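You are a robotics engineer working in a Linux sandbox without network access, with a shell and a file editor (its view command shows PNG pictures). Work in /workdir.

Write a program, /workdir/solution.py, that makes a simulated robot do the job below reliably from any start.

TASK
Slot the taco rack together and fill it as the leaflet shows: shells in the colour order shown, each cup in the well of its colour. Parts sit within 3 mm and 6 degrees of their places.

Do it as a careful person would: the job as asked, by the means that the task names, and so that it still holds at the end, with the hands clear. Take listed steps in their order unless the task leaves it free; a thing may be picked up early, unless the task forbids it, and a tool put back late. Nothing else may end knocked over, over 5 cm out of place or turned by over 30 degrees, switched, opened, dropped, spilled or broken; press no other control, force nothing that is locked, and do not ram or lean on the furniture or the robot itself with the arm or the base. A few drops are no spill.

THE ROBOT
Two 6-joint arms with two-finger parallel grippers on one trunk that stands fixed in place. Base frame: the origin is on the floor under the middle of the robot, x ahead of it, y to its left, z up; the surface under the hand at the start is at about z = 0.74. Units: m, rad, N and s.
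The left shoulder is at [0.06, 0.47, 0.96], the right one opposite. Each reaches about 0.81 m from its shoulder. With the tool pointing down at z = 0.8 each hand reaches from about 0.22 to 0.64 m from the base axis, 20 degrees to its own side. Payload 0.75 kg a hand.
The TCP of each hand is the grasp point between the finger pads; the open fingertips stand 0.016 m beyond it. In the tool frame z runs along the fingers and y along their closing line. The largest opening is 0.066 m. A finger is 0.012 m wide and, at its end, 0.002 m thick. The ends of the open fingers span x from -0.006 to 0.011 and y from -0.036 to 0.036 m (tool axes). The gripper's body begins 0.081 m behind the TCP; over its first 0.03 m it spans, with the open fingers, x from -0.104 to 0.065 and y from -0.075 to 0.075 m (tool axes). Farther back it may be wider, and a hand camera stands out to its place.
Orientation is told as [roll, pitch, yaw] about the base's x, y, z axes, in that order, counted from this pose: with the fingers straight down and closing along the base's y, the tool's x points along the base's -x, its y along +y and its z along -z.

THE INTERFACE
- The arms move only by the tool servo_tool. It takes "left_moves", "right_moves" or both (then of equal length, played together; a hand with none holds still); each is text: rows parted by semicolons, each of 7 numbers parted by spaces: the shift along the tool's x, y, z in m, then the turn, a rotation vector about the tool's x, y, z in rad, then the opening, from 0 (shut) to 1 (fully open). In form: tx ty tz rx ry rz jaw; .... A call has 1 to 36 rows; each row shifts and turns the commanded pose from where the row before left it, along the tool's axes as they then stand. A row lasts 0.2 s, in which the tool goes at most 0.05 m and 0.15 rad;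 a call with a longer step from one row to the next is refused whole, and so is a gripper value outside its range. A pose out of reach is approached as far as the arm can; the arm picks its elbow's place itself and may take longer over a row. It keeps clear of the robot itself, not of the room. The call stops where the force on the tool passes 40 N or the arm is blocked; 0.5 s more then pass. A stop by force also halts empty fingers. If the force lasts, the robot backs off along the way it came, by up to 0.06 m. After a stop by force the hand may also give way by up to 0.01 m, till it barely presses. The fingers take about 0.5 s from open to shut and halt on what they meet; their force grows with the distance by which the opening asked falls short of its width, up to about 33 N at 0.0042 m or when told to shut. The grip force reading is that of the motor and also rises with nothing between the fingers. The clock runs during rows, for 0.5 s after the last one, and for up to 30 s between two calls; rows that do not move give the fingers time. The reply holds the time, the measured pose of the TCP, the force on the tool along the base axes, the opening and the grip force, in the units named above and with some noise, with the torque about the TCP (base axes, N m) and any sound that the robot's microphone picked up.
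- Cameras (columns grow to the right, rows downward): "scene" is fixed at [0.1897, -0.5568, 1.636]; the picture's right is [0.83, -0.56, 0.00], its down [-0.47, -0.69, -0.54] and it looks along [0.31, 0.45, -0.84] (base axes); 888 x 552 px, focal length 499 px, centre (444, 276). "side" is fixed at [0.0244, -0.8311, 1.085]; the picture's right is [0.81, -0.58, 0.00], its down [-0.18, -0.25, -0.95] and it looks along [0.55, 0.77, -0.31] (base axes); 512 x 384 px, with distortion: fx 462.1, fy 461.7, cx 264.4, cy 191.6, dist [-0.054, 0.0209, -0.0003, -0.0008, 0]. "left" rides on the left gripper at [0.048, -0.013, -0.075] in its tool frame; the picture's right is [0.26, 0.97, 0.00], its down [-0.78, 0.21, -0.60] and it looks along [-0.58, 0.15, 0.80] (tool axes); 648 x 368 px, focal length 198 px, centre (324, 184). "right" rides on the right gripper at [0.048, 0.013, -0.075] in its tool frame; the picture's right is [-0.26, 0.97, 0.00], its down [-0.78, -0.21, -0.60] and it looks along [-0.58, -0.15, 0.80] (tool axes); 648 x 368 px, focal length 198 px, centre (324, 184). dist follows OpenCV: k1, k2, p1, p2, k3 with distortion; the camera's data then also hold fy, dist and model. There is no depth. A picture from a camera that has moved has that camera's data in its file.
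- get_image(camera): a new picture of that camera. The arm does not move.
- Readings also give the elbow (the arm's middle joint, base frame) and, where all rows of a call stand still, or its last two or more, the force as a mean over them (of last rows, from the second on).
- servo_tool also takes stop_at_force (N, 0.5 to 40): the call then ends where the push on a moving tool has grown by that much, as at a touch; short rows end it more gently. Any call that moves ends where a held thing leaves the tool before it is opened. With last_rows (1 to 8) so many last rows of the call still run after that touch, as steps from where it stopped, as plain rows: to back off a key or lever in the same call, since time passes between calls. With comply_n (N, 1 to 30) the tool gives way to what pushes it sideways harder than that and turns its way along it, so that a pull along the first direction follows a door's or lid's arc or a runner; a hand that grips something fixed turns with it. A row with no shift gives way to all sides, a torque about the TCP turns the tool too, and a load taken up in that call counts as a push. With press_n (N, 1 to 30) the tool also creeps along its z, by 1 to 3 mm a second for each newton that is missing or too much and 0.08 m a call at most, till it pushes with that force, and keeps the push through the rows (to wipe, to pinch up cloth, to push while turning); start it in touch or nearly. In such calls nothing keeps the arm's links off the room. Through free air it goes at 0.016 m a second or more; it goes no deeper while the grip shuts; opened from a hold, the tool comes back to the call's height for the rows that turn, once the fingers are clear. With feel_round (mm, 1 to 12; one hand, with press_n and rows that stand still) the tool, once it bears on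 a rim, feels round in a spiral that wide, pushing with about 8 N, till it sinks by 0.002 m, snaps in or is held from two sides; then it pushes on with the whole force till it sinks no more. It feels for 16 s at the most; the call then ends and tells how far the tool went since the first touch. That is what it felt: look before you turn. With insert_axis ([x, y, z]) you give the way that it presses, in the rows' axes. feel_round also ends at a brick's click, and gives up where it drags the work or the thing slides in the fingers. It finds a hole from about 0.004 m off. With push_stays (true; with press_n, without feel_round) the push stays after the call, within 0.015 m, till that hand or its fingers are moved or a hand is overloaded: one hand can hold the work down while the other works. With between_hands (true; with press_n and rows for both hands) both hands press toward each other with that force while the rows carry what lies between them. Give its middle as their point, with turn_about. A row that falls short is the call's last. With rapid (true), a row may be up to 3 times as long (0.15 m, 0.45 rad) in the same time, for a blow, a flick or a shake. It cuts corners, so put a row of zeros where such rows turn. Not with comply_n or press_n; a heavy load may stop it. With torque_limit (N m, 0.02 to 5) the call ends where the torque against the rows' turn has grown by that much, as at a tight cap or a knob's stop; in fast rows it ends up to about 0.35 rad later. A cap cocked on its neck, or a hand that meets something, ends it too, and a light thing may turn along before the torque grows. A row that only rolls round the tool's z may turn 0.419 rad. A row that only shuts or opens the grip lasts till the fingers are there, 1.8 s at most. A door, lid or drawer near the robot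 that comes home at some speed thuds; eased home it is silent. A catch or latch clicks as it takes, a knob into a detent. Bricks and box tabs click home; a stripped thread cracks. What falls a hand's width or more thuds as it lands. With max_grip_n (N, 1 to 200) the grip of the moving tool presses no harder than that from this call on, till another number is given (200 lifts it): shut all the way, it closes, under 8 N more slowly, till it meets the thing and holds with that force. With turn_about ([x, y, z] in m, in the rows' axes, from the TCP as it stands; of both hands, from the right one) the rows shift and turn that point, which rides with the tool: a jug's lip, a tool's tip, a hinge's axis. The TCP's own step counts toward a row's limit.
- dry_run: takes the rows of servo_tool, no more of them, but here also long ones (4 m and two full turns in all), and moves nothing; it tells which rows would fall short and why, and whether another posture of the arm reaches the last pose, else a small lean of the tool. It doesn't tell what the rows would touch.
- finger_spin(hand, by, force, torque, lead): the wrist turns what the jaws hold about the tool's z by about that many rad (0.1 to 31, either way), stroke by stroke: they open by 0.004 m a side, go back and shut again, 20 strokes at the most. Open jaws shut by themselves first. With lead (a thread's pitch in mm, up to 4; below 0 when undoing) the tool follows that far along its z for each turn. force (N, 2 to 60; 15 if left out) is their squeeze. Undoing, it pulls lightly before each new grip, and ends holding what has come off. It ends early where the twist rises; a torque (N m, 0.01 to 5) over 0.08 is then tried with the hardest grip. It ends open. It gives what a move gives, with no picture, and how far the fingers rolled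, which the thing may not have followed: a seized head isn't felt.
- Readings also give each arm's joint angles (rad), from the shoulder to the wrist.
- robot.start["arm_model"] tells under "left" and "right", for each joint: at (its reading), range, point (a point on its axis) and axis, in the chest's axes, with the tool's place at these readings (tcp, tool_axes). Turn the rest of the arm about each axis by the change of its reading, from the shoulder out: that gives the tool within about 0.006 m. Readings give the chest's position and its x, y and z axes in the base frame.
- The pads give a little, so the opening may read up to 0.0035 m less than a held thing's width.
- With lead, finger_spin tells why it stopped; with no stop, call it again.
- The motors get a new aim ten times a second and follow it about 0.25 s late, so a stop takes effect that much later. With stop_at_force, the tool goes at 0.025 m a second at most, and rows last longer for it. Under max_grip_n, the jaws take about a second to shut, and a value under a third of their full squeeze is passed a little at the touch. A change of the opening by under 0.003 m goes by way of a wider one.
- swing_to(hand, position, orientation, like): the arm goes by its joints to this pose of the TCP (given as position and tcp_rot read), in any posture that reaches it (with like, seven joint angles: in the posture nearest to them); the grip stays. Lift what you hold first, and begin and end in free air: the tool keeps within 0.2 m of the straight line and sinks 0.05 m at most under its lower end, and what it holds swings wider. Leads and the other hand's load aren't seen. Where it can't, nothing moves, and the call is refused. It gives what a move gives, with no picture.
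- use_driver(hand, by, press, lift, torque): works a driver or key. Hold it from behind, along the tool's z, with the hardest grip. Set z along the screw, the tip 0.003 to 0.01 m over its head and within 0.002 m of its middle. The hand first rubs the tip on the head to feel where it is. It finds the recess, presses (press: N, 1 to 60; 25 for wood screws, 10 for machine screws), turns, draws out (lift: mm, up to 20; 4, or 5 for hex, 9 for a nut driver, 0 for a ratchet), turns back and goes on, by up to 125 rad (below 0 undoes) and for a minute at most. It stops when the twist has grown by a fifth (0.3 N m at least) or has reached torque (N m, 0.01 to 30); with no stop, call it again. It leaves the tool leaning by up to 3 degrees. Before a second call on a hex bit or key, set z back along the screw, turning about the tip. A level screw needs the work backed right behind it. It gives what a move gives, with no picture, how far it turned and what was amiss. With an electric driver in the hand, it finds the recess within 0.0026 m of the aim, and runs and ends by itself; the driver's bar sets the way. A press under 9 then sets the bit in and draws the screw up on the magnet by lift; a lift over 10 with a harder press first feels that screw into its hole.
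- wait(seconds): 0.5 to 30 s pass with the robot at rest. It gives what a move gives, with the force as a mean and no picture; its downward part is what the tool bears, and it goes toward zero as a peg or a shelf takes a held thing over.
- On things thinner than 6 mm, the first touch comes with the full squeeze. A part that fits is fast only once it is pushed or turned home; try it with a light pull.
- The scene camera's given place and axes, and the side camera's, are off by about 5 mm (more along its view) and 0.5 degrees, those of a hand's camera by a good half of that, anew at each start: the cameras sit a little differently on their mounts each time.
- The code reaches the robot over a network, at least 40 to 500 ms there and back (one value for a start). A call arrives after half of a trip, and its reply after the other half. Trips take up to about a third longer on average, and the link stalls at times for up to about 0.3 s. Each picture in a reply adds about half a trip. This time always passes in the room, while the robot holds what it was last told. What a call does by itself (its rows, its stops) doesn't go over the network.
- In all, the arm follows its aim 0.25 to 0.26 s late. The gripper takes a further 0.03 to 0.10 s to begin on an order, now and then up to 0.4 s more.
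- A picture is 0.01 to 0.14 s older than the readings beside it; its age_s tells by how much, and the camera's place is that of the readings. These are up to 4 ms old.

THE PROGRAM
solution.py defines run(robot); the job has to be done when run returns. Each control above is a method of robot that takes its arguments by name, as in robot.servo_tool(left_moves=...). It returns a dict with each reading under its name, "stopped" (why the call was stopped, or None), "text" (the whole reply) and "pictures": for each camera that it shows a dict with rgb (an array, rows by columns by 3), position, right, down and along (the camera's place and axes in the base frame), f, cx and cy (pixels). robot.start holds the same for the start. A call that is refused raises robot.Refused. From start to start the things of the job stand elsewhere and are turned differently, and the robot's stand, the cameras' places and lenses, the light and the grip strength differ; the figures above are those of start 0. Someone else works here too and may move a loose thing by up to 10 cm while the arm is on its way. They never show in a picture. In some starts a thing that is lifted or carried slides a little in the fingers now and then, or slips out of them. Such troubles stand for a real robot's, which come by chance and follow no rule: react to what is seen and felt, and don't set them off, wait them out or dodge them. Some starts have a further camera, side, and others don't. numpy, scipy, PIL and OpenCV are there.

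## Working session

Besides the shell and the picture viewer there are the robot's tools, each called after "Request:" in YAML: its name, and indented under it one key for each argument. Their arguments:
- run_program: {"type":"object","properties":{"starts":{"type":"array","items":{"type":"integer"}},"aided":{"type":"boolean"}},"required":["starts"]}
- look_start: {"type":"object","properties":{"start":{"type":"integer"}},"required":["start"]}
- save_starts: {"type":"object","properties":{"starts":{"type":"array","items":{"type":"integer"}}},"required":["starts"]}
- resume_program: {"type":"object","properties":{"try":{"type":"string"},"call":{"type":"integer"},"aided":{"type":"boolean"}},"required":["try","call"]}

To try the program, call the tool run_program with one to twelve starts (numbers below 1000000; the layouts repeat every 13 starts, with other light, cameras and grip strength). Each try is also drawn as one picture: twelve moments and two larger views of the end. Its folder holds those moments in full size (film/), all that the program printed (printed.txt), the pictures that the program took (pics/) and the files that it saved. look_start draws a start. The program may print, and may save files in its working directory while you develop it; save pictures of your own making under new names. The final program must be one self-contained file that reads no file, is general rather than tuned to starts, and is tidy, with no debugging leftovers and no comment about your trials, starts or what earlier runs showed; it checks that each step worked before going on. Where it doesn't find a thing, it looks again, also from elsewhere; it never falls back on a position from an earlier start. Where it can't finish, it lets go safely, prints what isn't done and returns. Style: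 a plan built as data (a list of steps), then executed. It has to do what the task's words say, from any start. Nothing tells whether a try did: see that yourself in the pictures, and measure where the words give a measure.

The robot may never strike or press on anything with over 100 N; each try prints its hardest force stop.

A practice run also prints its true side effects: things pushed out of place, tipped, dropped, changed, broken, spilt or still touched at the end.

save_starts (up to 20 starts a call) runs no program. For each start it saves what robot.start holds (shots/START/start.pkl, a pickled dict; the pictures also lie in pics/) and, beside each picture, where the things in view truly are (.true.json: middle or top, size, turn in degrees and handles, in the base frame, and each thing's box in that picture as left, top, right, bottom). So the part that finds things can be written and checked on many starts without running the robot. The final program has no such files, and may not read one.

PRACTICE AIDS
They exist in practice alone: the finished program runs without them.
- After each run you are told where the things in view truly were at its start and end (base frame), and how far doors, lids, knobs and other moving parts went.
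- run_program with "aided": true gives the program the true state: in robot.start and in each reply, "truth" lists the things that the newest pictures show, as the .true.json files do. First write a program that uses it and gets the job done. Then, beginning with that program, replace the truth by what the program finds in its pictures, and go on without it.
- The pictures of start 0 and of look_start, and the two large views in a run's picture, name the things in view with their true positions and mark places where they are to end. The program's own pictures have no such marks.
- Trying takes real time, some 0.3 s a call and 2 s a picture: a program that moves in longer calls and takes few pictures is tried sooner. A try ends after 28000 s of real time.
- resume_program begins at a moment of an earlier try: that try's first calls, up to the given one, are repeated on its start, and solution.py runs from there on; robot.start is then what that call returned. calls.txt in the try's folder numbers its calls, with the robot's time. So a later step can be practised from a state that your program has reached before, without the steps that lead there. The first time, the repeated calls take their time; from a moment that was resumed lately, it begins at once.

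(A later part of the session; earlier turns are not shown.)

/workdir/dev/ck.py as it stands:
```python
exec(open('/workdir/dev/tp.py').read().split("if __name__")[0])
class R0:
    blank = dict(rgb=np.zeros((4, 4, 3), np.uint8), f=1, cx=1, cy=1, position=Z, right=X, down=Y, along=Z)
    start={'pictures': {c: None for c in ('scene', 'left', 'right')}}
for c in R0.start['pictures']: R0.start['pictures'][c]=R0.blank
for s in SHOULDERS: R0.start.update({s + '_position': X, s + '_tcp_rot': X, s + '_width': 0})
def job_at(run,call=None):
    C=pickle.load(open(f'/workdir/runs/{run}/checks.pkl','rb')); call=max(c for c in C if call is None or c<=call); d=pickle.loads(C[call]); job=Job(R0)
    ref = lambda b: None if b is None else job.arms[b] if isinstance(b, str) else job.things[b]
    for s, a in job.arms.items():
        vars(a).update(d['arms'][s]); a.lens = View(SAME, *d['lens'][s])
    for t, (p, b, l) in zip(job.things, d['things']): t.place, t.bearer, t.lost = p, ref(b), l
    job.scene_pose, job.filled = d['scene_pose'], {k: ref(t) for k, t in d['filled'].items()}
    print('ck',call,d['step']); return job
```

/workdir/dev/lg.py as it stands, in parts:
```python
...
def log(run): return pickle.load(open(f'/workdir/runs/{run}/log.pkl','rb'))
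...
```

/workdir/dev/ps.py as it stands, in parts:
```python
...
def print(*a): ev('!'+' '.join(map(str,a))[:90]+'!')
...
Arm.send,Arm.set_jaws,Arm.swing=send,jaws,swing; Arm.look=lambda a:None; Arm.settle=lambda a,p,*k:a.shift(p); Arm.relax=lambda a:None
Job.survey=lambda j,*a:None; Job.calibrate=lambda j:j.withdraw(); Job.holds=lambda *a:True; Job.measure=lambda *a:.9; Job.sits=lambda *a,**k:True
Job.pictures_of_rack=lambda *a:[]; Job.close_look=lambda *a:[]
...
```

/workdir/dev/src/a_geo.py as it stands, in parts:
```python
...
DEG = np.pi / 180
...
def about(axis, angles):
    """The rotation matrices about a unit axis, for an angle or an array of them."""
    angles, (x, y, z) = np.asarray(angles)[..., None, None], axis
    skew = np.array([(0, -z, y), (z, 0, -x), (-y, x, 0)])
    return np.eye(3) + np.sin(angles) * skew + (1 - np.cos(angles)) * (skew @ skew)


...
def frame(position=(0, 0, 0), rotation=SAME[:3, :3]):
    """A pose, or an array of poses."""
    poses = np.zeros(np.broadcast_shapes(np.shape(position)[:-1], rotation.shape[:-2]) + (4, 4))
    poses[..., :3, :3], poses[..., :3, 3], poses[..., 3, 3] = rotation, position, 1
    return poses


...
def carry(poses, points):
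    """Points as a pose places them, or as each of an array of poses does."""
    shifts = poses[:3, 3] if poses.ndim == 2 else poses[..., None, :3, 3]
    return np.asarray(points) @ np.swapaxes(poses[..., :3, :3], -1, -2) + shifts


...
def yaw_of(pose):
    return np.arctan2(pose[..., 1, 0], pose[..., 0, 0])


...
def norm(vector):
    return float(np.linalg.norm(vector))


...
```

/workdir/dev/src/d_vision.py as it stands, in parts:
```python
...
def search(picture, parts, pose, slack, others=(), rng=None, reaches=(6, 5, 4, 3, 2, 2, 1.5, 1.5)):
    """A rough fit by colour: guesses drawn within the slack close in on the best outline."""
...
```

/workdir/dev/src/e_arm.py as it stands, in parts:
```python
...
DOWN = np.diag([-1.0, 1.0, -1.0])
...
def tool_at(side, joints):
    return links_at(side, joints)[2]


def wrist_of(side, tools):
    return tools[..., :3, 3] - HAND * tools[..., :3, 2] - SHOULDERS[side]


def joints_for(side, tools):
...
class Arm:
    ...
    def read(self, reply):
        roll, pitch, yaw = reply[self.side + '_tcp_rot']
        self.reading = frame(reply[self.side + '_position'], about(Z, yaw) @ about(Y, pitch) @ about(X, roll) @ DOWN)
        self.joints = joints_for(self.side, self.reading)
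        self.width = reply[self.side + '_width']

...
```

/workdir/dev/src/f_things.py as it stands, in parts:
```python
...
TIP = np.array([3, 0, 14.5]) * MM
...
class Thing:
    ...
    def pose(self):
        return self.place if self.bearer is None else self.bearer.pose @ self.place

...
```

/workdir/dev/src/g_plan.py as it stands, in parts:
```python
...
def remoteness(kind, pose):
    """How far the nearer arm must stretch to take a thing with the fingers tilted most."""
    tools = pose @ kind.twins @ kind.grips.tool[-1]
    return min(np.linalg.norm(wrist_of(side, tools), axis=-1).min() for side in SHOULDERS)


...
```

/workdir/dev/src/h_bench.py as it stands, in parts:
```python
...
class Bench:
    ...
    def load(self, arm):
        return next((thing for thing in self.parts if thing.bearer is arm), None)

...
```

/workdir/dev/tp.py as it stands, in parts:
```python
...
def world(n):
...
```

```bash
cd /workdir/dev; export OMP_NUM_THREADS=1 OPENBLAS_NUM_THREADS=1; sed -i 's/Job.measure=lambda \*a:.9;/Job.measure_load=lambda *a:.9;/' ps.py; python ps.py 0 6 | tr '\n' ' ' | cut -c1-900; echo; python - <<'E'
exec(open('/workdir/dev/tp.py').read().split("if __name__")[0])
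for n in range(13):
    b,h,l,p=world(n); print(n,[(t.pose[:2,3].round(2).tolist(),round(yaw_of(t.pose)/DEG)%180,round(remoteness(t.kind,t.pose),3)) for t in p[4:8] if remoteness(t.kind,t.pose)>.54])
E
```

```text
gc:L1/0 put(27,8,-148) HAULR14(43,9,-119) cf:L3/0 

0 [([0.74, -0.41], 156, np.float64(0.556)), ([0.71, -0.3], 147, np.float64(0.584))]
1 []
2 []
3 [([0.79, -0.42], 45, np.float64(0.626)), ([0.73, -0.29], 7, np.float64(0.549))]
4 []
5 [([0.69, -0.52], 86, np.float64(0.648))]
6 [([0.71, -0.29], 93, np.float64(0.664))]
7 []
8 [([0.67, -0.51], 100, np.float64(0.596))]
9 []
10 []
11 []
12 []Traceback (most recent call last):
  File "/workdir/dev/ps.py", line 72, in <module>
    run(R0); ok='is built' in T[-1]; tr=sum(x[0]=='!' for x in T)-1
    ~~~^^^^
  File "/workdir/dev/src/i_job.py", line 411, in run
    if not carry_out(job, step):
           ~~~~~~~~~^^^^^^^^^^^
  File "/workdir/dev/src/i_job.py", line 401, in carry_out
    step.action(job, *step.arguments)
    ~~~~~~~~~~~^^^^^^^^^^^^^^^^^^^^^^
  File "/workdir/dev/src/i_job.py", line 343, in install
    arm = next((arm for arm in self.arms.values() if self.load(arm)), None) or self.fetch(seat)
                                                                               ~~~~~~~~~~^^^^^^
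  File "/workdir/dev/src/i_job.py", line 254, in fetch
    return self.pick(thing, choice)
           ~~~~~~~~~^^^^^^^^^^^^^^^
  File "/workdir/dev/ps.py", line 37, in g
    r=f(j,*a,**k)
  File "/workdir/dev/src/i_job.py", line 61, in pick
    self.close_in(arm, thing, choice.tool, kind.jaws, 2 * kind.middle[2])
    ~~~~~~~~~~~~~^^^^^^^^^^^^^^^^^^^^^^^^^^^^^^^^^^^^^^^^^^^^^^^^^^^^^^^^
  File "/workdir/dev/src/i_job.py", line 49, in close_in
    self.measure(thing, [picture], freedom(thing.pose, thing.pose, [2 * MM, 0.7 * MM, 0.5 * MM, DEG, 0.3 * DEG, 0.3 * DEG]))
    ~~~~~~~~~~~~^^^^^^^^^^^^^^^^^^^^^^^^^^^^^^^^^^^^^^^^^^^^^^^^^^^^^^^^^^^^^^^^^^^^^^^^^^^^^^^^^^^^^^^^^^^^^^^^^^^^^^^^^^^^
  File "/workdir/dev/src/h_bench.py", line 239, in measure
    best = fit_to(pictures[0], thing.pose, slack)
  File "/workdir/dev/src/h_bench.py", line 235, in fit_to
    fit = locate(picture, [(thing.kind.shape, SAME)], pose, np.c_[slack, picture.slack_at(pose)],
                                                                         ^^^^^^^^^^^^^^^^
AttributeError: 'NoneType' object has no attribute 'slack_at'
```

```bash
cd /workdir/dev; export OMP_NUM_THREADS=1 OPENBLAS_NUM_THREADS=1; sed -i 's/Job.measure_load=lambda \*a:.9;/Job.measure_load=Job.measure=lambda *a:.9;/' ps.py; s() { awk -F'[][ ]' -v a=$2 -v b=$3 '$2>=a && $2<=b' ../runs/$1/notes.txt | grep -v "settle\|  fit" | sed 's/ d \[[^]]*\]\[[^]]*\]//; s/ B T.*//' | cut -c1-130; }; grep -n "PRINT\|STOPPED" ../runs/032_start1{47,48,49,50,51,52,53,56,43}/notes.txt | grep -v "END\|is built\|no arm can\|Not done" | sed 's/..\/runs\/032_start//; s/notes.txt:[0-9]*://' | cut -c1-150
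```

```text
147/[83 208s] STOPPED stopped in row 7 (left hand): the held thing left the tool; the commanded pose is now the measured one
147/[83 208s] PRINT slide the board to where the rack can be built: the left arm stopped: stopped in row 7 (left hand): the held thing left the tool; 
147/[433 799s] PRINT set in a yellow shell in bay 1: the yellow shell would not go in
148/[283 580s] PRINT set in a yellow shell in bay 3: the fingers met something on the way to the yellow shell
148/[291 594s] PRINT set in a yellow shell in bay 3: the fingers met something on the way to the yellow shell
148/[556 1045s] PRINT set in the green cup: the green cup does not sit well
149/[48 156s] PRINT slide the board to where the rack can be built: the green cup has been moved
149/[236 494s] PRINT set in the second rail: the notched rail does not sit well
150/[414 776s] PRINT set in a yellow shell in bay 3: the yellow shell would not go in
151/[190 405s] PRINT set in the first rail: the notched rail does not sit well
151/[293 598s] PRINT set in a yellow shell in bay 1: the yellow shell does not sit well
151/[460 876s] STOPPED stopped in row 7 (right hand): the held thing left the tool; the commanded pose is now the measured one
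151/[460 876s] PRINT set in the red cup: the right arm stopped: stopped in row 7 (right hand): the held thing left the tool; the commanded pose is now
152/[532 1032s] PRINT set in the green cup: the left arm cannot reach there
152/[552 1068s] STOPPED stopped in row 7 (left hand): the held thing left the tool; the commanded pose is now the measured one
152/[552 1068s] PRINT set in the green cup: the left arm stopped: stopped in row 7 (left hand): the held thing left the tool; the commanded pose is no
153/[238 463s] PRINT set in the first rail: the notched rail does not sit well
153/[349 661s] PRINT set in the first rail: the notched rail would not go in
156/[474 929s] PRINT set in a purple shell in bay 4: the fingers met something on the way to the purple shell
156/[601 1149s] PRINT set in the red cup: the red cup would not go in
156/[667 1250s] PRINT set in the green cup: the green cup does not sit well
143/[136 286s] PRINT set in the outer cross foot: the cross foot does not sit well
143/[550 1009s] PRINT set in the red cup: the red cup has been moved
```

```bash
cd /workdir/dev; cat > s.sh <<'E'
#!/bin/bash
# s.sh RUN from to [all]: short notes
awk -F'[][ ]' -v a=$2 -v b=$3 '$2>=a && $2<=b' /workdir/runs/$1/notes.txt | { [ -n "$4" ] && cat || grep -v "settle\|  fit"; } | sed 's/ d \[[^]]*\]\[[^]]*\]//; s/ B T.*//; s/ [0-9]*s\]/]/; s/  */ /g; s/ bias.*//' | cut -c1-130
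E
chmod +x s.sh; ./s.sh 032_start156 535 570; echo; ./s.sh 032_start156 660 675; echo; ./s.sh 032_start148 545 566; echo;  ./s.sh 032_start148 276 291 all
```

```text
[537] watch True range 0.38 [15.9 29.6 16.7]
[539] meas red cup 2 sup 0.84 seat [-1.4 2.9 28.7][0.2 0.3 0.1] T[-2 1 1] y0 t1
[543] meas red cup 2 sup 0.81 seat [ 0.7 -0.6 17.2][-0.2 -0.1 0.2] T[-2 1 0] y0 t1
[543] lower
[546] meas red cup 2 sup 0.76 seat [ 2.5 -0.3 5.5][-1.2 -0.7 0.6] T[-1 1 4] y0 t0
[549] meas red cup 2 sup 0.80 seat [ 2.5 -0.4 5.6][-0.7 0.2 0.4] T[-1 1 4] y0 t0
[549] lowered False
[552] meas red cup 2 sup 0.65 seat [-2.7 1.2 16. ][-0. 2.8 -0. ] T[-3 1 3] y0 t1
[556] meas red cup 2 sup 0.70 seat [ 0.4 0.9 15. ][ 0.7 -0. -0. ] T[-3 1 3] y0 t2
[556] lower
[559] meas red cup 2 sup 0.81 seat [ 2.5 -0.3 6.3][-1.2 -0.4 -0.2] T[-1 1 5] y0 t1
[562] meas red cup 2 sup 0.80 seat [ 3.2 -0.2 5.4][-0.9 -1.2 0.5] T[0 2 3] y0 t1
[562] lowered False
[565] meas red cup 2 sup 0.81 seat [-1.5 1.8 15.6][0.4 2.1 0.3] T[-3 1 3] y0 t1
[569] meas red cup 2 sup 0.69 seat [-0.7 0.5 16.4][ 0.8 0.6 -0. ] T[-2 1 4] y0 t1
[569] lower

[660] meas green cup 2 sup 0.79 seat [ 0.1 -0.6 2.2][-0.2 -0.3 0.1] T[0 2 0] y0 t0
[660] lowered True
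[660] let go
[667] meas green cup 2 sup 0.78 seat [ 0.2 -1.1 2.1][-0.9 -0.6 0.1] T[0 2 0] y0 t0
[667] meas green cup 2 sup 0.82 seat [-4.5 -0.9 -0. ][-1.4 -0. 0.1] T[-5 3 -2] y0 t0
[667] SITS the green cup False
[667] PRINT set in the green cup: the green cup does not sit well
[668] RECOVERED
[673] watch True range 0.21 [16.7 2.3 12.5]
[675] watch True range 0.21 [-13.6 9.6 12.9]

[545] meas green cup 2 sup 0.88 seat [ 0.9 -0.7 17. ][0.2 0.4 0.2] T[2 0 0] y0 t1
[545] lower
[548] meas green cup 2 sup 0.00 seat [-0. -0.3 2.3][-0. 0.2 0.1] T[1 0 0] y0 t0
[549] meas green cup 1 sup 0.65 seat [-0. -0.4 2.4][-0.2 0.1 0.1] T[1 0 0] y0 t0
[549] lowered True
[549] let go
[556] meas green cup 2 sup 0.67 seat [-2.6 -1.8 9.6][ 1.2 -0.1 0.1] T[-1 -1 7] y0 t0
[556] SITS the green cup False
[556] PRINT set in the green cup: the green cup does not sit well
[558] RECOVERED
[562] watch True range 0.30 [ 5.1 26.5 12.4]
[564] watch True range 0.21 [-14. -0.4 16.1]
[566] meas green cup 2 sup 0.72 seat [-1.4 3.4 8.9][17.2 -1.4 -0. ] T[-1 -1 6] y0 t0
[566] SITS the green cup False
[566] pick green cup right cost 0.00 grip 1 [ 49.9 -25.2]

[276] fit r yellow shell merit 0.87 sup 0.92 131 [ 4.2 -0.4 0.3][ 0. -0. -0.4] T[ 3 -3 0] y0 t0
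[278] fit r yellow shell merit 0.85 sup 0.88 161 [-1.5 0.3 0. ][ 0. -0. 0.2] T[ 3 -2 0] y0 t0
[281] settle r 3 [-0.5 0.8 -0.3][0.1 0.3 0. ]
[283] PRINT set in a yellow shell in bay 3: the fingers met something on the way to the yellow shell
[284] RECOVERED
[284] tug yellow shell right [ 69. -52.1] 86.46 tilt 33.00 
[286] fit r yellow shell merit 0.86 sup 0.91 126 [0.6 0.1 0.2][ 0. -0. -0.] T[ 3 -2 0] y0 t0
[288] fit r yellow shell merit 0.85 sup 0.89 171 [-1.5 -0.2 -0.1][-0. 0. 0.] T[ 3 -1 -1] y0 t0
[289] settle r 1 [ 0.8 -0.3 1.3][ 0.1 -0.3 -0.2]
[291] PRINT set in a yellow shell in bay 3: the fingers met something on the way to the yellow shell
```

```bash
cd /workdir/dev; export OMP_NUM_THREADS=1 OPENBLAS_NUM_THREADS=1; grep -h END ../runs/03[12]_*/printed.txt | awk '{print $10,$11}' | tr '\n' ' '; echo; cat > hq.py <<'E'
"""hand's read position per call"""
exec(open('/workdir/dev/lg.py').read())
run=sys.argv[1]; L=log(run); lo,hi=map(int,sys.argv[2:4]); side=sys.argv[4]
C=pickle.load(open(f'/workdir/runs/{run}/checks.pkl','rb')); d=pickle.loads(C[max(k for k in C if k<=lo)]); off=d['arms'][side]['offsets']
for i in range(lo,hi):
    n,k,r=L[i]
    if n=='servo_tool' and side+'_moves' in k:
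        ro,p,y=r[side+'_tcp_rot']; j=joints_for(side,frame(r[side+'_position'],about(Z,y)@about(Y,p)@about(X,ro)@DOWN))+off; T=tool_at(side,j)
        print(i,'tip',(carry(T,TIP)*1e3).round(1),'w %.1f'%(r[side+'_width']*1e3),'F',r[side+'_force'],len(k[side+'_moves'].split(';')),'stretch %.3f'%norm(wrist_of(side,T)),j.round(2),r['stopped'] or '')
E
python hq.py 032_start148 279 292 right; python hq.py 032_start156 470 475 right; ./s.sh 032_start156 466 475 all;  python hq.py 032_start151 455 462 right; ./s.sh 032_start151 452 466; ./s.sh 032_start152 522 534
```

```text
-1,0,2 -1,0,2 1,-1,2 -2,-1,2 -1,1,2 -1,2,2 -- -- -- -- -1,-1,2 -2,-1,2 0,0,2 0,0,2 -- -- -2,1,2 0,1,2 0,-2,2 0,-1,2 -1,-1,2 -1,0,2 -1,0,2 0,0,2 -- -- -1,1,2 0,0,2 
279 tip [ 685.1 -565.2  809.2] w 66.0 F [-3.7, 1.1, 1.4] 7 stretch 0.577 [-0.31  1.01  0.82  0.58  1.12 -1.33] 
280 tip [ 684.1 -562.2  810.7] w 66.0 F [-6.4, 1.4, 0.9] 7 stretch 0.575 [-0.31  1.    0.84  0.58  1.11 -1.34] 
281 tip [ 686.  -563.7  812.7] w 66.0 F [-6.0, 2.1, 0.6] 7 stretch 0.577 [-0.31  1.01  0.82  0.58  1.12 -1.33] 
282 tip [ 688.7 -563.2  752.8] w 66.0 F [-6.3, 1.5, 1.3] 13 stretch 0.577 [-0.31  1.11  0.82  0.62  1.02 -1.4 ] 
283 tip [ 688.5 -562.8  816.4] w 66.0 F [0.8, 0.4, -2.8] 5 stretch 0.578 [-0.31  1.01  0.81  0.58  1.12 -1.33] 
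284 tip [ 680.  -559.7  894.1] w 66.0 F [0.6, -0.5, -2.1] 8 stretch 0.580 [-0.31  0.88  0.78  0.55  1.25 -1.24] 
285 tip [ 661.  -593.5  835.2] w 66.0 F [0.7, -0.8, 0.8] 6 stretch 0.564 [-0.38  0.9   0.94  0.59  1.13 -1.4 ] 
287 tip [ 687.8 -564.5  816.4] w 66.0 F [-6.8, 2.6, 0.6] 4 stretch 0.578 [-0.31  1.01  0.81  0.58  1.12 -1.32] 
289 tip [ 686.6 -564.9  814.2] w 66.0 F [1.9, -0.9, 1.2] 7 stretch 0.576 [-0.31  1.    0.83  0.58  1.11 -1.33] 
290 tip [ 688.5 -564.6  753.7] w 66.0 F [-5.2, 2.1, 2.0] 13 stretch 0.578 [-0.31  1.12  0.8   0.61  1.04 -1.4 ] 
291 tip [ 688.2 -563.9  815.7] w 66.0 F [1.5, -0.3, -1.7] 5 stretch 0.579 [-0.31  1.01  0.8   0.58  1.13 -1.33] 
471 tip [ 702.6 -320.7  812.2] w 45.1 F [-0.6, 0.0, 0.1] 7 stretch 0.555 [ 0.32  0.91  1.02 -0.47  0.73  0.84] 
472 tip [ 703.1 -322.   812.9] w 45.1 F [1.4, 0.2, 1.2] 7 stretch 0.555 [ 0.32  0.91  1.02 -0.47  0.73  0.83] 
473 tip [ 699.2 -322.7  760.6] w 45.1 F [-4.8, -1.1, 0.3] 9 stretch 0.554 [ 0.32  1.    1.03 -0.52  0.66  0.89] 
474 tip [ 702.1 -321.7  812.6] w 45.1 F [1.2, -0.8, -2.4] 4 stretch 0.555 [ 0.32  0.91  1.02 -0.47  0.74  0.83] 
[466] fit r purple shell merit 0.86 sup 0.99 133 [ 0.7 -4. -0.1][ 0. 0. -3.] T[ 2 3 -1] y-0 t0
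[466] pick purple shell right cost 4.17 grip 3 [ 70.2 -32.2]
[468] fit r purple shell merit 0.87 sup 1.00 111 [ 0. 0. -0.1][ 0. 0. -0.3] T[ 2 3 -1] y-0 t0
[470] fit r purple shell merit 0.83 sup 0.87 97 [ 0.2 -0. -0.2][ 0. -0. 0.1] T[ 2 3 -1] y-0 t0
[472] settle r 2 [ 0.9 -0.1 0. ][-0.1 -0. 0.3]
[474] PRINT set in a purple shell in bay 4: the fingers met something on the way to the purple shell
456 tip [289.4 165.2 791.4] w 65.9 F [0.6, 0.0, 1.4] 7 stretch 0.550 [ 1.14  0.95  1.06  0.53  0.55 -0.79] 
457 tip [287.9 168.  792.9] w 65.9 F [0.0, 0.8, 1.6] 7 stretch 0.552 [ 1.15  0.95  1.05  0.53  0.55 -0.8 ] 
458 tip [286.2 167.1 760.3] w 65.9 F [-1.9, -3.0, 1.9] 7 stretch 0.552 [ 1.15  1.02  1.04  0.59  0.51 -0.87] 
459 tip [286.5 167.7 760.1] w 53.7 F [-0.9, -2.6, 2.3] 2 stretch 0.553 [ 1.15  1.02  1.04  0.59  0.51 -0.87] 
460 tip [285.8 165.2 797.1] w 0.0 F [-1.7, -1.5, -1.0] 7 stretch 0.551 [ 1.15  0.94  1.05  0.52  0.57 -0.78] stopped in row 7 (right hand): the held thing left the tool; the commanded pose is now the measured one
461 tip [288.7 167.2 902.3] w 0.0 F [-0.4, 0.1, -2.2] 10 stretch 0.560 [ 1.14  0.8   0.98  0.4   0.75 -0.64] 
[455] cand red cup 0.60 [29 17] T[-3 12 0] y-0 t0
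[459] shut 53.70 [-1.2 0.7 0.2][-0. 0.1 0.5]
[460] STOPPED stopped in row 7 (right hand): the held thing left the tool; the commanded pose is now the measured one
[460] PRINT set in the red cup: the right arm stopped: stopped in row 7 (right hand): the held thing left the tool; the commanded 
[462] meas red cup 1 sup 0.00 T[ -8 5 142] y0 t0
[462] swing right
[463] RECOVERED
[465] cand red cup 0.84 [29 17] T[-3 1 0] y-0 t0 | 0.35 [ 56 -13] T[ 263 -302 0] y-0 t0 | 0.30 [ 49 -61] T[ 197 -774 0] y-0 t0
[465] pick red cup right cost 4.27 grip 4 [29.1 17. ]
[522] meas green cup 1 sup 0.73 T[-2 -1 1] y0 t0
[522] SET_IN
[525] watch True range 0.25 [22. -3.9 11.1]
[527] meas green cup 2 sup 0.61 seat [ 1.4 2.4 23.3][-0.7 -7.5 0.9] T[2 1 5] y0 t1
[532] meas green cup 2 sup 0.66 seat [ 7.5 -0.2 16.9][ 0.7 -12.9 -0.7] T[5 1 5] y0 t9
[532] PRINT set in the green cup: the left arm cannot reach there
[534] meas green cup 1 sup 0.75 T[ 0 0 -1] y0 t8
```

```bash
cd /workdir/dev; export OMP_NUM_THREADS=1 OPENBLAS_NUM_THREADS=1; python - <<'E'
import re,glob,collections
N=collections.Counter(); W=collections.defaultdict(list)
for f in sorted(glob.glob('/workdir/runs/*/notes.txt')):
    run=f.split('/')[-2]
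    if int(run[:3])<20: continue
    L=open(f).read().split('\n'); last=None
    for i,l in enumerate(L):
        m=re.search(r'\[(\d+) \d+s\] pick (\w+ \w+) (\w+) cost \S+ grip (\d)',l)
        if m: last=m; sh=None
        if ' shut ' in l and last and sh is None: sh=l; N[last[2].split()[1],last[4]]+=1; W[last[2].split()[1],last[4]].append(float(l.split('shut')[1].split()[0]))
        if 'STOPPED' in l and 'left the tool' in l: print(run,last[2],last[3],'grip',last[4],sh,'->',l[:34])
        if 'did not come up' in l or 'not in the fingers' in l: print(run,l[:100],'grip',last[4])
for k in sorted(N): print(k,N[k],min(W[k]),max(W[k]),end=' | ')
E
grep -n "def make_cup" -A10 src/c_kit.py; ./s.sh 032_start152 510 522; python hq.py 032_start152 548 554 left;  python hq.py 032_start147 79 85 left
```

```text
025_start132 [424 1008s] PRINT set in a purple shell in bay 2: the purple shell is not in the fingers grip 0
025_start139 red cup left grip 2 [548 1196s]   shut 55.00 [ 0.5 -0.   1.6][-0.2  0.2  0.1] -> [549 1199s] STOPPED stopped in row
032_start147 green cup left grip 1 [82 206s]   shut 54.90 [-0.2  0.7  0.2][-0.1 -0.  -0.1] -> [83 208s] STOPPED stopped in row 7
032_start151 red cup right grip 4 [459 874s]   shut 53.70 [-1.2  0.7  0.2][-0.   0.1  0.5] -> [460 876s] STOPPED stopped in row 
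032_start152 green cup left grip 1 [551 1066s]   shut 54.80 [-0.2  0.7  1.2][-0.1  0.1 -0. ] -> [552 1068s] STOPPED stopped in row
('cup', '1') 60 22.4 57.0 | ('cup', '2') 7 54.4 55.1 | ('cup', '3') 3 54.6 55.0 | ('cup', '4') 5 51.8 54.9 | ('foot', '2') 1 3.8 3.8 | ('foot', '3') 34 3.6 4.1 | ('foot', '4') 11 3.7 4.1 | ('foot', '5') 3 3.7 4.0 | ('foot', '6') 4 3.8 3.8 | ('rail', '2') 2 3.8 3.8 | ('rail', '3') 39 3.6 4.1 | ('rail', '4') 3 3.7 4.0 | ('rail', '5') 2 3.8 4.0 | ('rail', '6') 1 3.8 3.8 | ('shell', '0') 101 31.7 32.7 | ('shell', '1') 27 31.8 32.1 | ('shell', '2') 16 31.9 32.1 | ('shell', '3') 10 31.9 32.1 | ('shell', '4') 2 32.0 32.0 | 31:def make_cup(tone):
32-    profile = [(20.8, 0), (24, 11), (26.6, 27), (28, 40), (25, 40), (24.6, 35)]
33-    return Shape(skin([at_height(circle(r * MM, count=36), z * MM) for r, z in profile]), tone)
34-
35-
36-def make_shell(tone):
37-    rings, wall = [], 2.2
38-    for angle in np.linspace(0, np.pi, 25):
39-        x, z = -68 * np.cos(angle), 2.5 + 58.5 * abs(np.sin(angle)) ** 1.07
40-        y = 9.8 + 0.13 * z
41-        half = [(9.8, 0), (y, z), (y - wall, z), (10.1 - wall, wall)]
[510] pick green cup left cost 0.05 grip 1 [24.1 2.9]
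[520] shut 54.80 [1. 1.2 1.8][-0.1 -0.2 0.2]
[522] meas green cup 1 sup 0.73 T[-2 -1 1] y0 t0
[522] SET_IN
548 tip [490.1 131.6 791.3] w 63.6 F [-1.1, 0.4, 0.6] 7 stretch 0.523 [-0.71  0.77  1.26  0.14  0.99 -0.78] 
549 tip [488.4 131.5 790.5] w 63.6 F [-2.3, 1.3, 1.0] 7 stretch 0.522 [-0.71  0.77  1.26  0.13  0.99 -0.77] 
550 tip [488.8 131.2 759.6] w 63.6 F [0.8, -1.1, 0.5] 7 stretch 0.521 [-0.71  0.82  1.27  0.14  0.92 -0.79] 
551 tip [488.9 131.2 759.4] w 54.8 F [-1.0, 1.3, 5.7] 2 stretch 0.520 [-0.71  0.82  1.27  0.14  0.92 -0.78] 
552 tip [490.2 130.2 800.5] w 0.0 F [-0.4, 0.6, -0.1] 7 stretch 0.524 [-0.71  0.75  1.25  0.13  1.01 -0.76] stopped in row 7 (left hand): the held thing left the tool; the commanded pose is now the measured one
553 tip [493.2 127.4 900.9] w 0.0 F [1.5, -1.4, -2.6] 9 stretch 0.541 [-0.71  0.63  1.13  0.12  1.22 -0.74] 
79 tip [443.9 101.3 789. ] w 65.9 F [-0.4, 0.4, 1.7] 7 stretch 0.518 [-0.82  0.76  1.29  0.18  1.03 -1.16] 
80 tip [444.2 100.5 791.2] w 65.9 F [0.0, -1.0, 1.5] 7 stretch 0.516 [-0.82  0.75  1.3   0.18  1.01 -1.15] 
81 tip [444.4 101.2 758.6] w 65.9 F [1.8, 0.4, 2.2] 7 stretch 0.515 [-0.82  0.81  1.31  0.18  0.95 -1.16] 
82 tip [444.7 101.4 758.4] w 54.9 F [-1.8, 1.2, 4.8] 2 stretch 0.515 [-0.82  0.81  1.3   0.19  0.95 -1.17] 
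83 tip [445.6  99.7 802. ] w 0.0 F [2.2, -2.3, 0.9] 7 stretch 0.519 [-0.82  0.74  1.28  0.17  1.04 -1.14] stopped in row 7 (left hand): the held thing left the tool; the commanded pose is now the measured one
84 tip [447.2  98.5 899.2] w 0.0 F [0.2, 0.0, -2.7] 9 stretch 0.537 [-0.82  0.62  1.16  0.15  1.27 -1.1 ] 
```

```bash
cd /workdir/dev; export OMP_NUM_THREADS=1 OPENBLAS_NUM_THREADS=1; python - <<'E'
exec(open('/workdir/dev/lg.py').read())
for run,c,name in(('025_start139',549,'salsa cup'),('032_start147',83,'guacamole cup'),('032_start151',460,'salsa cup'),('032_start152',552,'guacamole cup')):
    L=log(run); o=[]
    for i in range(c-9,c+8):
        if L[i][0]=='get_image': o+=[(i,t['centre'],t['tilt']) for t in L[i][2].get('truth') or [] if t['name']==name]
    print(run,o[-4:] if 0 else [x for x in o if x[0]<c][-1:],[x for x in o if x[0]>c][:1],[l for l in L[c][2]['text'].split('\n') if 'sound' in l or 'hear' in l], L[c-1][2].get(('left' if 'left_moves' in L[c][1] else 'right')+'_finger_force'))
E
./s.sh 032_start152 534 580 | cut -c1-110
```

```text
025_start139 [(545, [0.239, 0.056, 0.76], 0)] [(551, [0.247, 0.05, 0.76], 0)] [] 20.6
032_start147 [(78, [0.442, 0.106, 0.76], 0)] [(85, [0.442, 0.106, 0.76], 0)] [] 20.8
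032_start151 [(455, [0.295, 0.155, 0.76], 0)] [(462, [0.295, 0.169, 0.76], 0)] [] 32.8
032_start152 [(546, [0.491, 0.129, 0.76], 0)] [(554, [0.49, 0.127, 0.76], 0)] [] 24.8
[534] meas green cup 1 sup 0.75 T[ 0 0 -1] y0 t8
[535] put down green cup [49. 13.]
[537] let go
[542] RECOVERED
[542] pick green cup left cost 0.06 grip 1 [49.1 13.1]
[551] shut 54.80 [-0.2 0.7 1.2][-0.1 0.1 -0. ]
[552] STOPPED stopped in row 7 (left hand): the held thing left the tool; the commanded pose is now the measur
[552] PRINT set in the green cup: the left arm stopped: stopped in row 7 (left hand): the held thing left the 
[554] meas green cup 1 sup 0.00 T[ 7 -3 143] y0 t0
[554] swing left
[555] RECOVERED
[558] cand green cup 0.84 [49 13] T[0 2 0] y0 t0 | 0.26 [44 2] T[-77 -92 0] y-0 t0 | 0.22 [76 4] T[268 -90 0] 
[558] pick green cup left cost 0.06 grip 1 [49. 12.9]
[566] shut 54.80 [-0.5 0.4 -0.7][ 0.2 -0.2 0.4]
[568] meas green cup 1 sup 0.70 T[-1 2 0] y0 t1
[568] SET_IN
[571] watch True range 0.30 [ -8.1 -23.1 17.1]
[573] meas green cup 2 sup 0.57 seat [-1. -0.5 28.2][-0.1 0.2 0.2] T[0 1 3] y0 t1
[580] meas green cup 2 sup 0.61 seat [ 1.3 0.4 15.1][-0.2 -0.2 -0.4] T[-2 1 0] y0 t1
```

```bash
cd /workdir/dev; ./s.sh 032_start153 222 290 | cut -c1-120; echo; ./s.sh 032_start151 178 200| cut -c1-120; echo; ./s.sh 032_start143 128 146 | cut -c1-120
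```

```text
[222] meas notched rail 2 sup 0.77 seat [-1. -0.1 43.9][-0.8 -0.1 -0. ] T[-4 -4 -4] y1 t2
[222] lower
[225] meas notched rail 2 sup 0.95 seat [ 4.3 -0.5 15.2][-0.7 -1.2 -0.6] T[ -3 -5 -11] y-1 t2
[228] meas notched rail 2 sup 0.96 seat [1.6 1.2 5.8][0.2 0.2 0.2] T[ -3 -5 -13] y-1 t0
[231] meas notched rail 2 sup 0.97 seat [ 1.1 0.4 -1.2][0.1 2.3 0.1] T[ -3 -5 -13] y-0 t2
[231] lowered True
[231] let go
[238] meas notched rail 2 sup 0.84 seat [-1.3 4.7 -1. ][ 1.2 3.6 -0.3] T[ -4 -1 -10] y-1 t4
[238] SITS the first rail False
[238] PRINT set in the first rail: the notched rail does not sit well
[240] RECOVERED
[244] watch True range 0.22 [ 6.1 12.7 16.4]
[246] watch True range 0.22 [ -3.8 -16.7 13.1]
[248] meas notched rail 2 sup 0.84 seat [-15.6 0.8 8.6][1. 3.9 0.4] T[ 3 -3 -1] y0 t4
[248] SITS the first rail False
[248] pick notched rail left cost 0.00 grip 3 [45.3 10.4]
[253] meas notched rail 1 sup 0.71 seat [-15.5 0.9 8.6][0.9 3.9 0.5] T[ 2 -4 0] y0 t4
[256] shut 3.80 [-0.9 0.4 -1.1][0.3 0. 0.1]
[258] meas notched rail 1 sup 0.66 seat [-16.5 0.5 48.9][1.1 4.5 0.5] T[ 2 -5 -1] y-1 t4
[258] SET_IN
[261] watch True range 0.25 [ -4.7 -22. 11.2]
[263] meas notched rail 2 sup 0.97 seat [-0.7 1.6 57.8][-0. -0.2 0.4] T[ 1 -5 2] y-0 t0
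[269] meas notched rail 2 sup 0.97 seat [-0.4 -1.7 45. ][-0.3 -0.1 -0.1] T[ 0 -5 1] y-0 t0
[273] meas notched rail 2 sup 0.98 seat [ 0.6 0.2 42.8][-0.1 -0.2 -0.2] T[-1 -5 1] y-1 t0
[273] lower
[276] meas notched rail 2 sup 0.95 seat [ 0.8 0.6 23.4][ 0.1 -0.4 -0.2] T[ 0 -5 2] y-1 t0
[279] meas notched rail 2 sup 0.95 seat [0.6 0.5 8.4][ 0.1 3.5 -0.1] T[ 0 -4 0] y-1 t3
[282] meas notched rail 2 sup 0.94 seat [-0.9 -0.7 8.5][-0.3 3.5 -0.1] T[ 0 -5 0] y-1 t4
[282] lowered False
[285] meas notched rail 2 sup 0.98 seat [-2.8 0.5 51.1][-0.1 4.1 0.2] T[-1 -5 1] y-0 t4
[288] meas notched rail 2 sup 0.97 seat [-0.1 0. 41.5][ 0.1 -0.1 -0.1] T[ 0 -6 2] y-1 t0
[288] lower

[180] meas notched rail 2 sup 0.92 seat [0.9 1.5 3.6][0.3 0.2 0.3] T[-13 0 1] y-0 t0
[183] meas notched rail 2 sup 0.90 seat [ 2.5 0.7 -1.4][ 0.2 0.1 -0.2] T[-14 0 -1] y-1 t0
[183] lowered True
[183] let go
[190] meas notched rail 2 sup 0.90 seat [ 3.5 1.6 -2.2][ 0.3 0. -0.2] T[-14 2 -2] y-1 t0
[190] meas notched rail 2 sup 0.82 seat [ 4.4 0.2 -0. ][ 0.7 0. -0. ] T[-13 0 1] y-0 t0
[190] SITS the first rail False
[190] PRINT set in the first rail: the notched rail does not sit well
[192] RECOVERED
[196] watch True range 0.22 [-1.3 10.1 19.4]
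[198] watch True range 0.21 [ 7. -17.2 9.9]
[200] meas notched rail 2 sup 0.94 seat [0. 0.2 0.1][-0.6 0.1 -0.1] T[-9 4 1] y-0 t0
[200] meas notched rail 2 sup 0.92 seat [-0.4 0.2 0. ][-0.6 0. -0.1] T[-10 4 1] y-0 t0
[200] SITS the first rail True
[200] STEP set in the second rail
[200] pick notched rail left cost 0.00 grip 3 [47.7 26.6]

[129] meas cross foot 2 sup 0.87 seat [ 1.3 -0.2 2. ][-0.3 -1.9 0.4] T[ 2 -1 -1] y1 t4
[129] lowered True
[129] let go
[136] meas cross foot 2 sup 0.83 seat [-0.5 0.7 2.3][ 0.6 -2. 0. ] T[ 0 -1 2] y0 t0
[136] SITS the outer cross foot False
[136] PRINT set in the outer cross foot: the cross foot does not sit well
[139] RECOVERED
[143] watch True range 0.21 [-1.7 14.1 16. ]
[145] watch True range 0.21 [ 3.6 -16.7 12.6]
```

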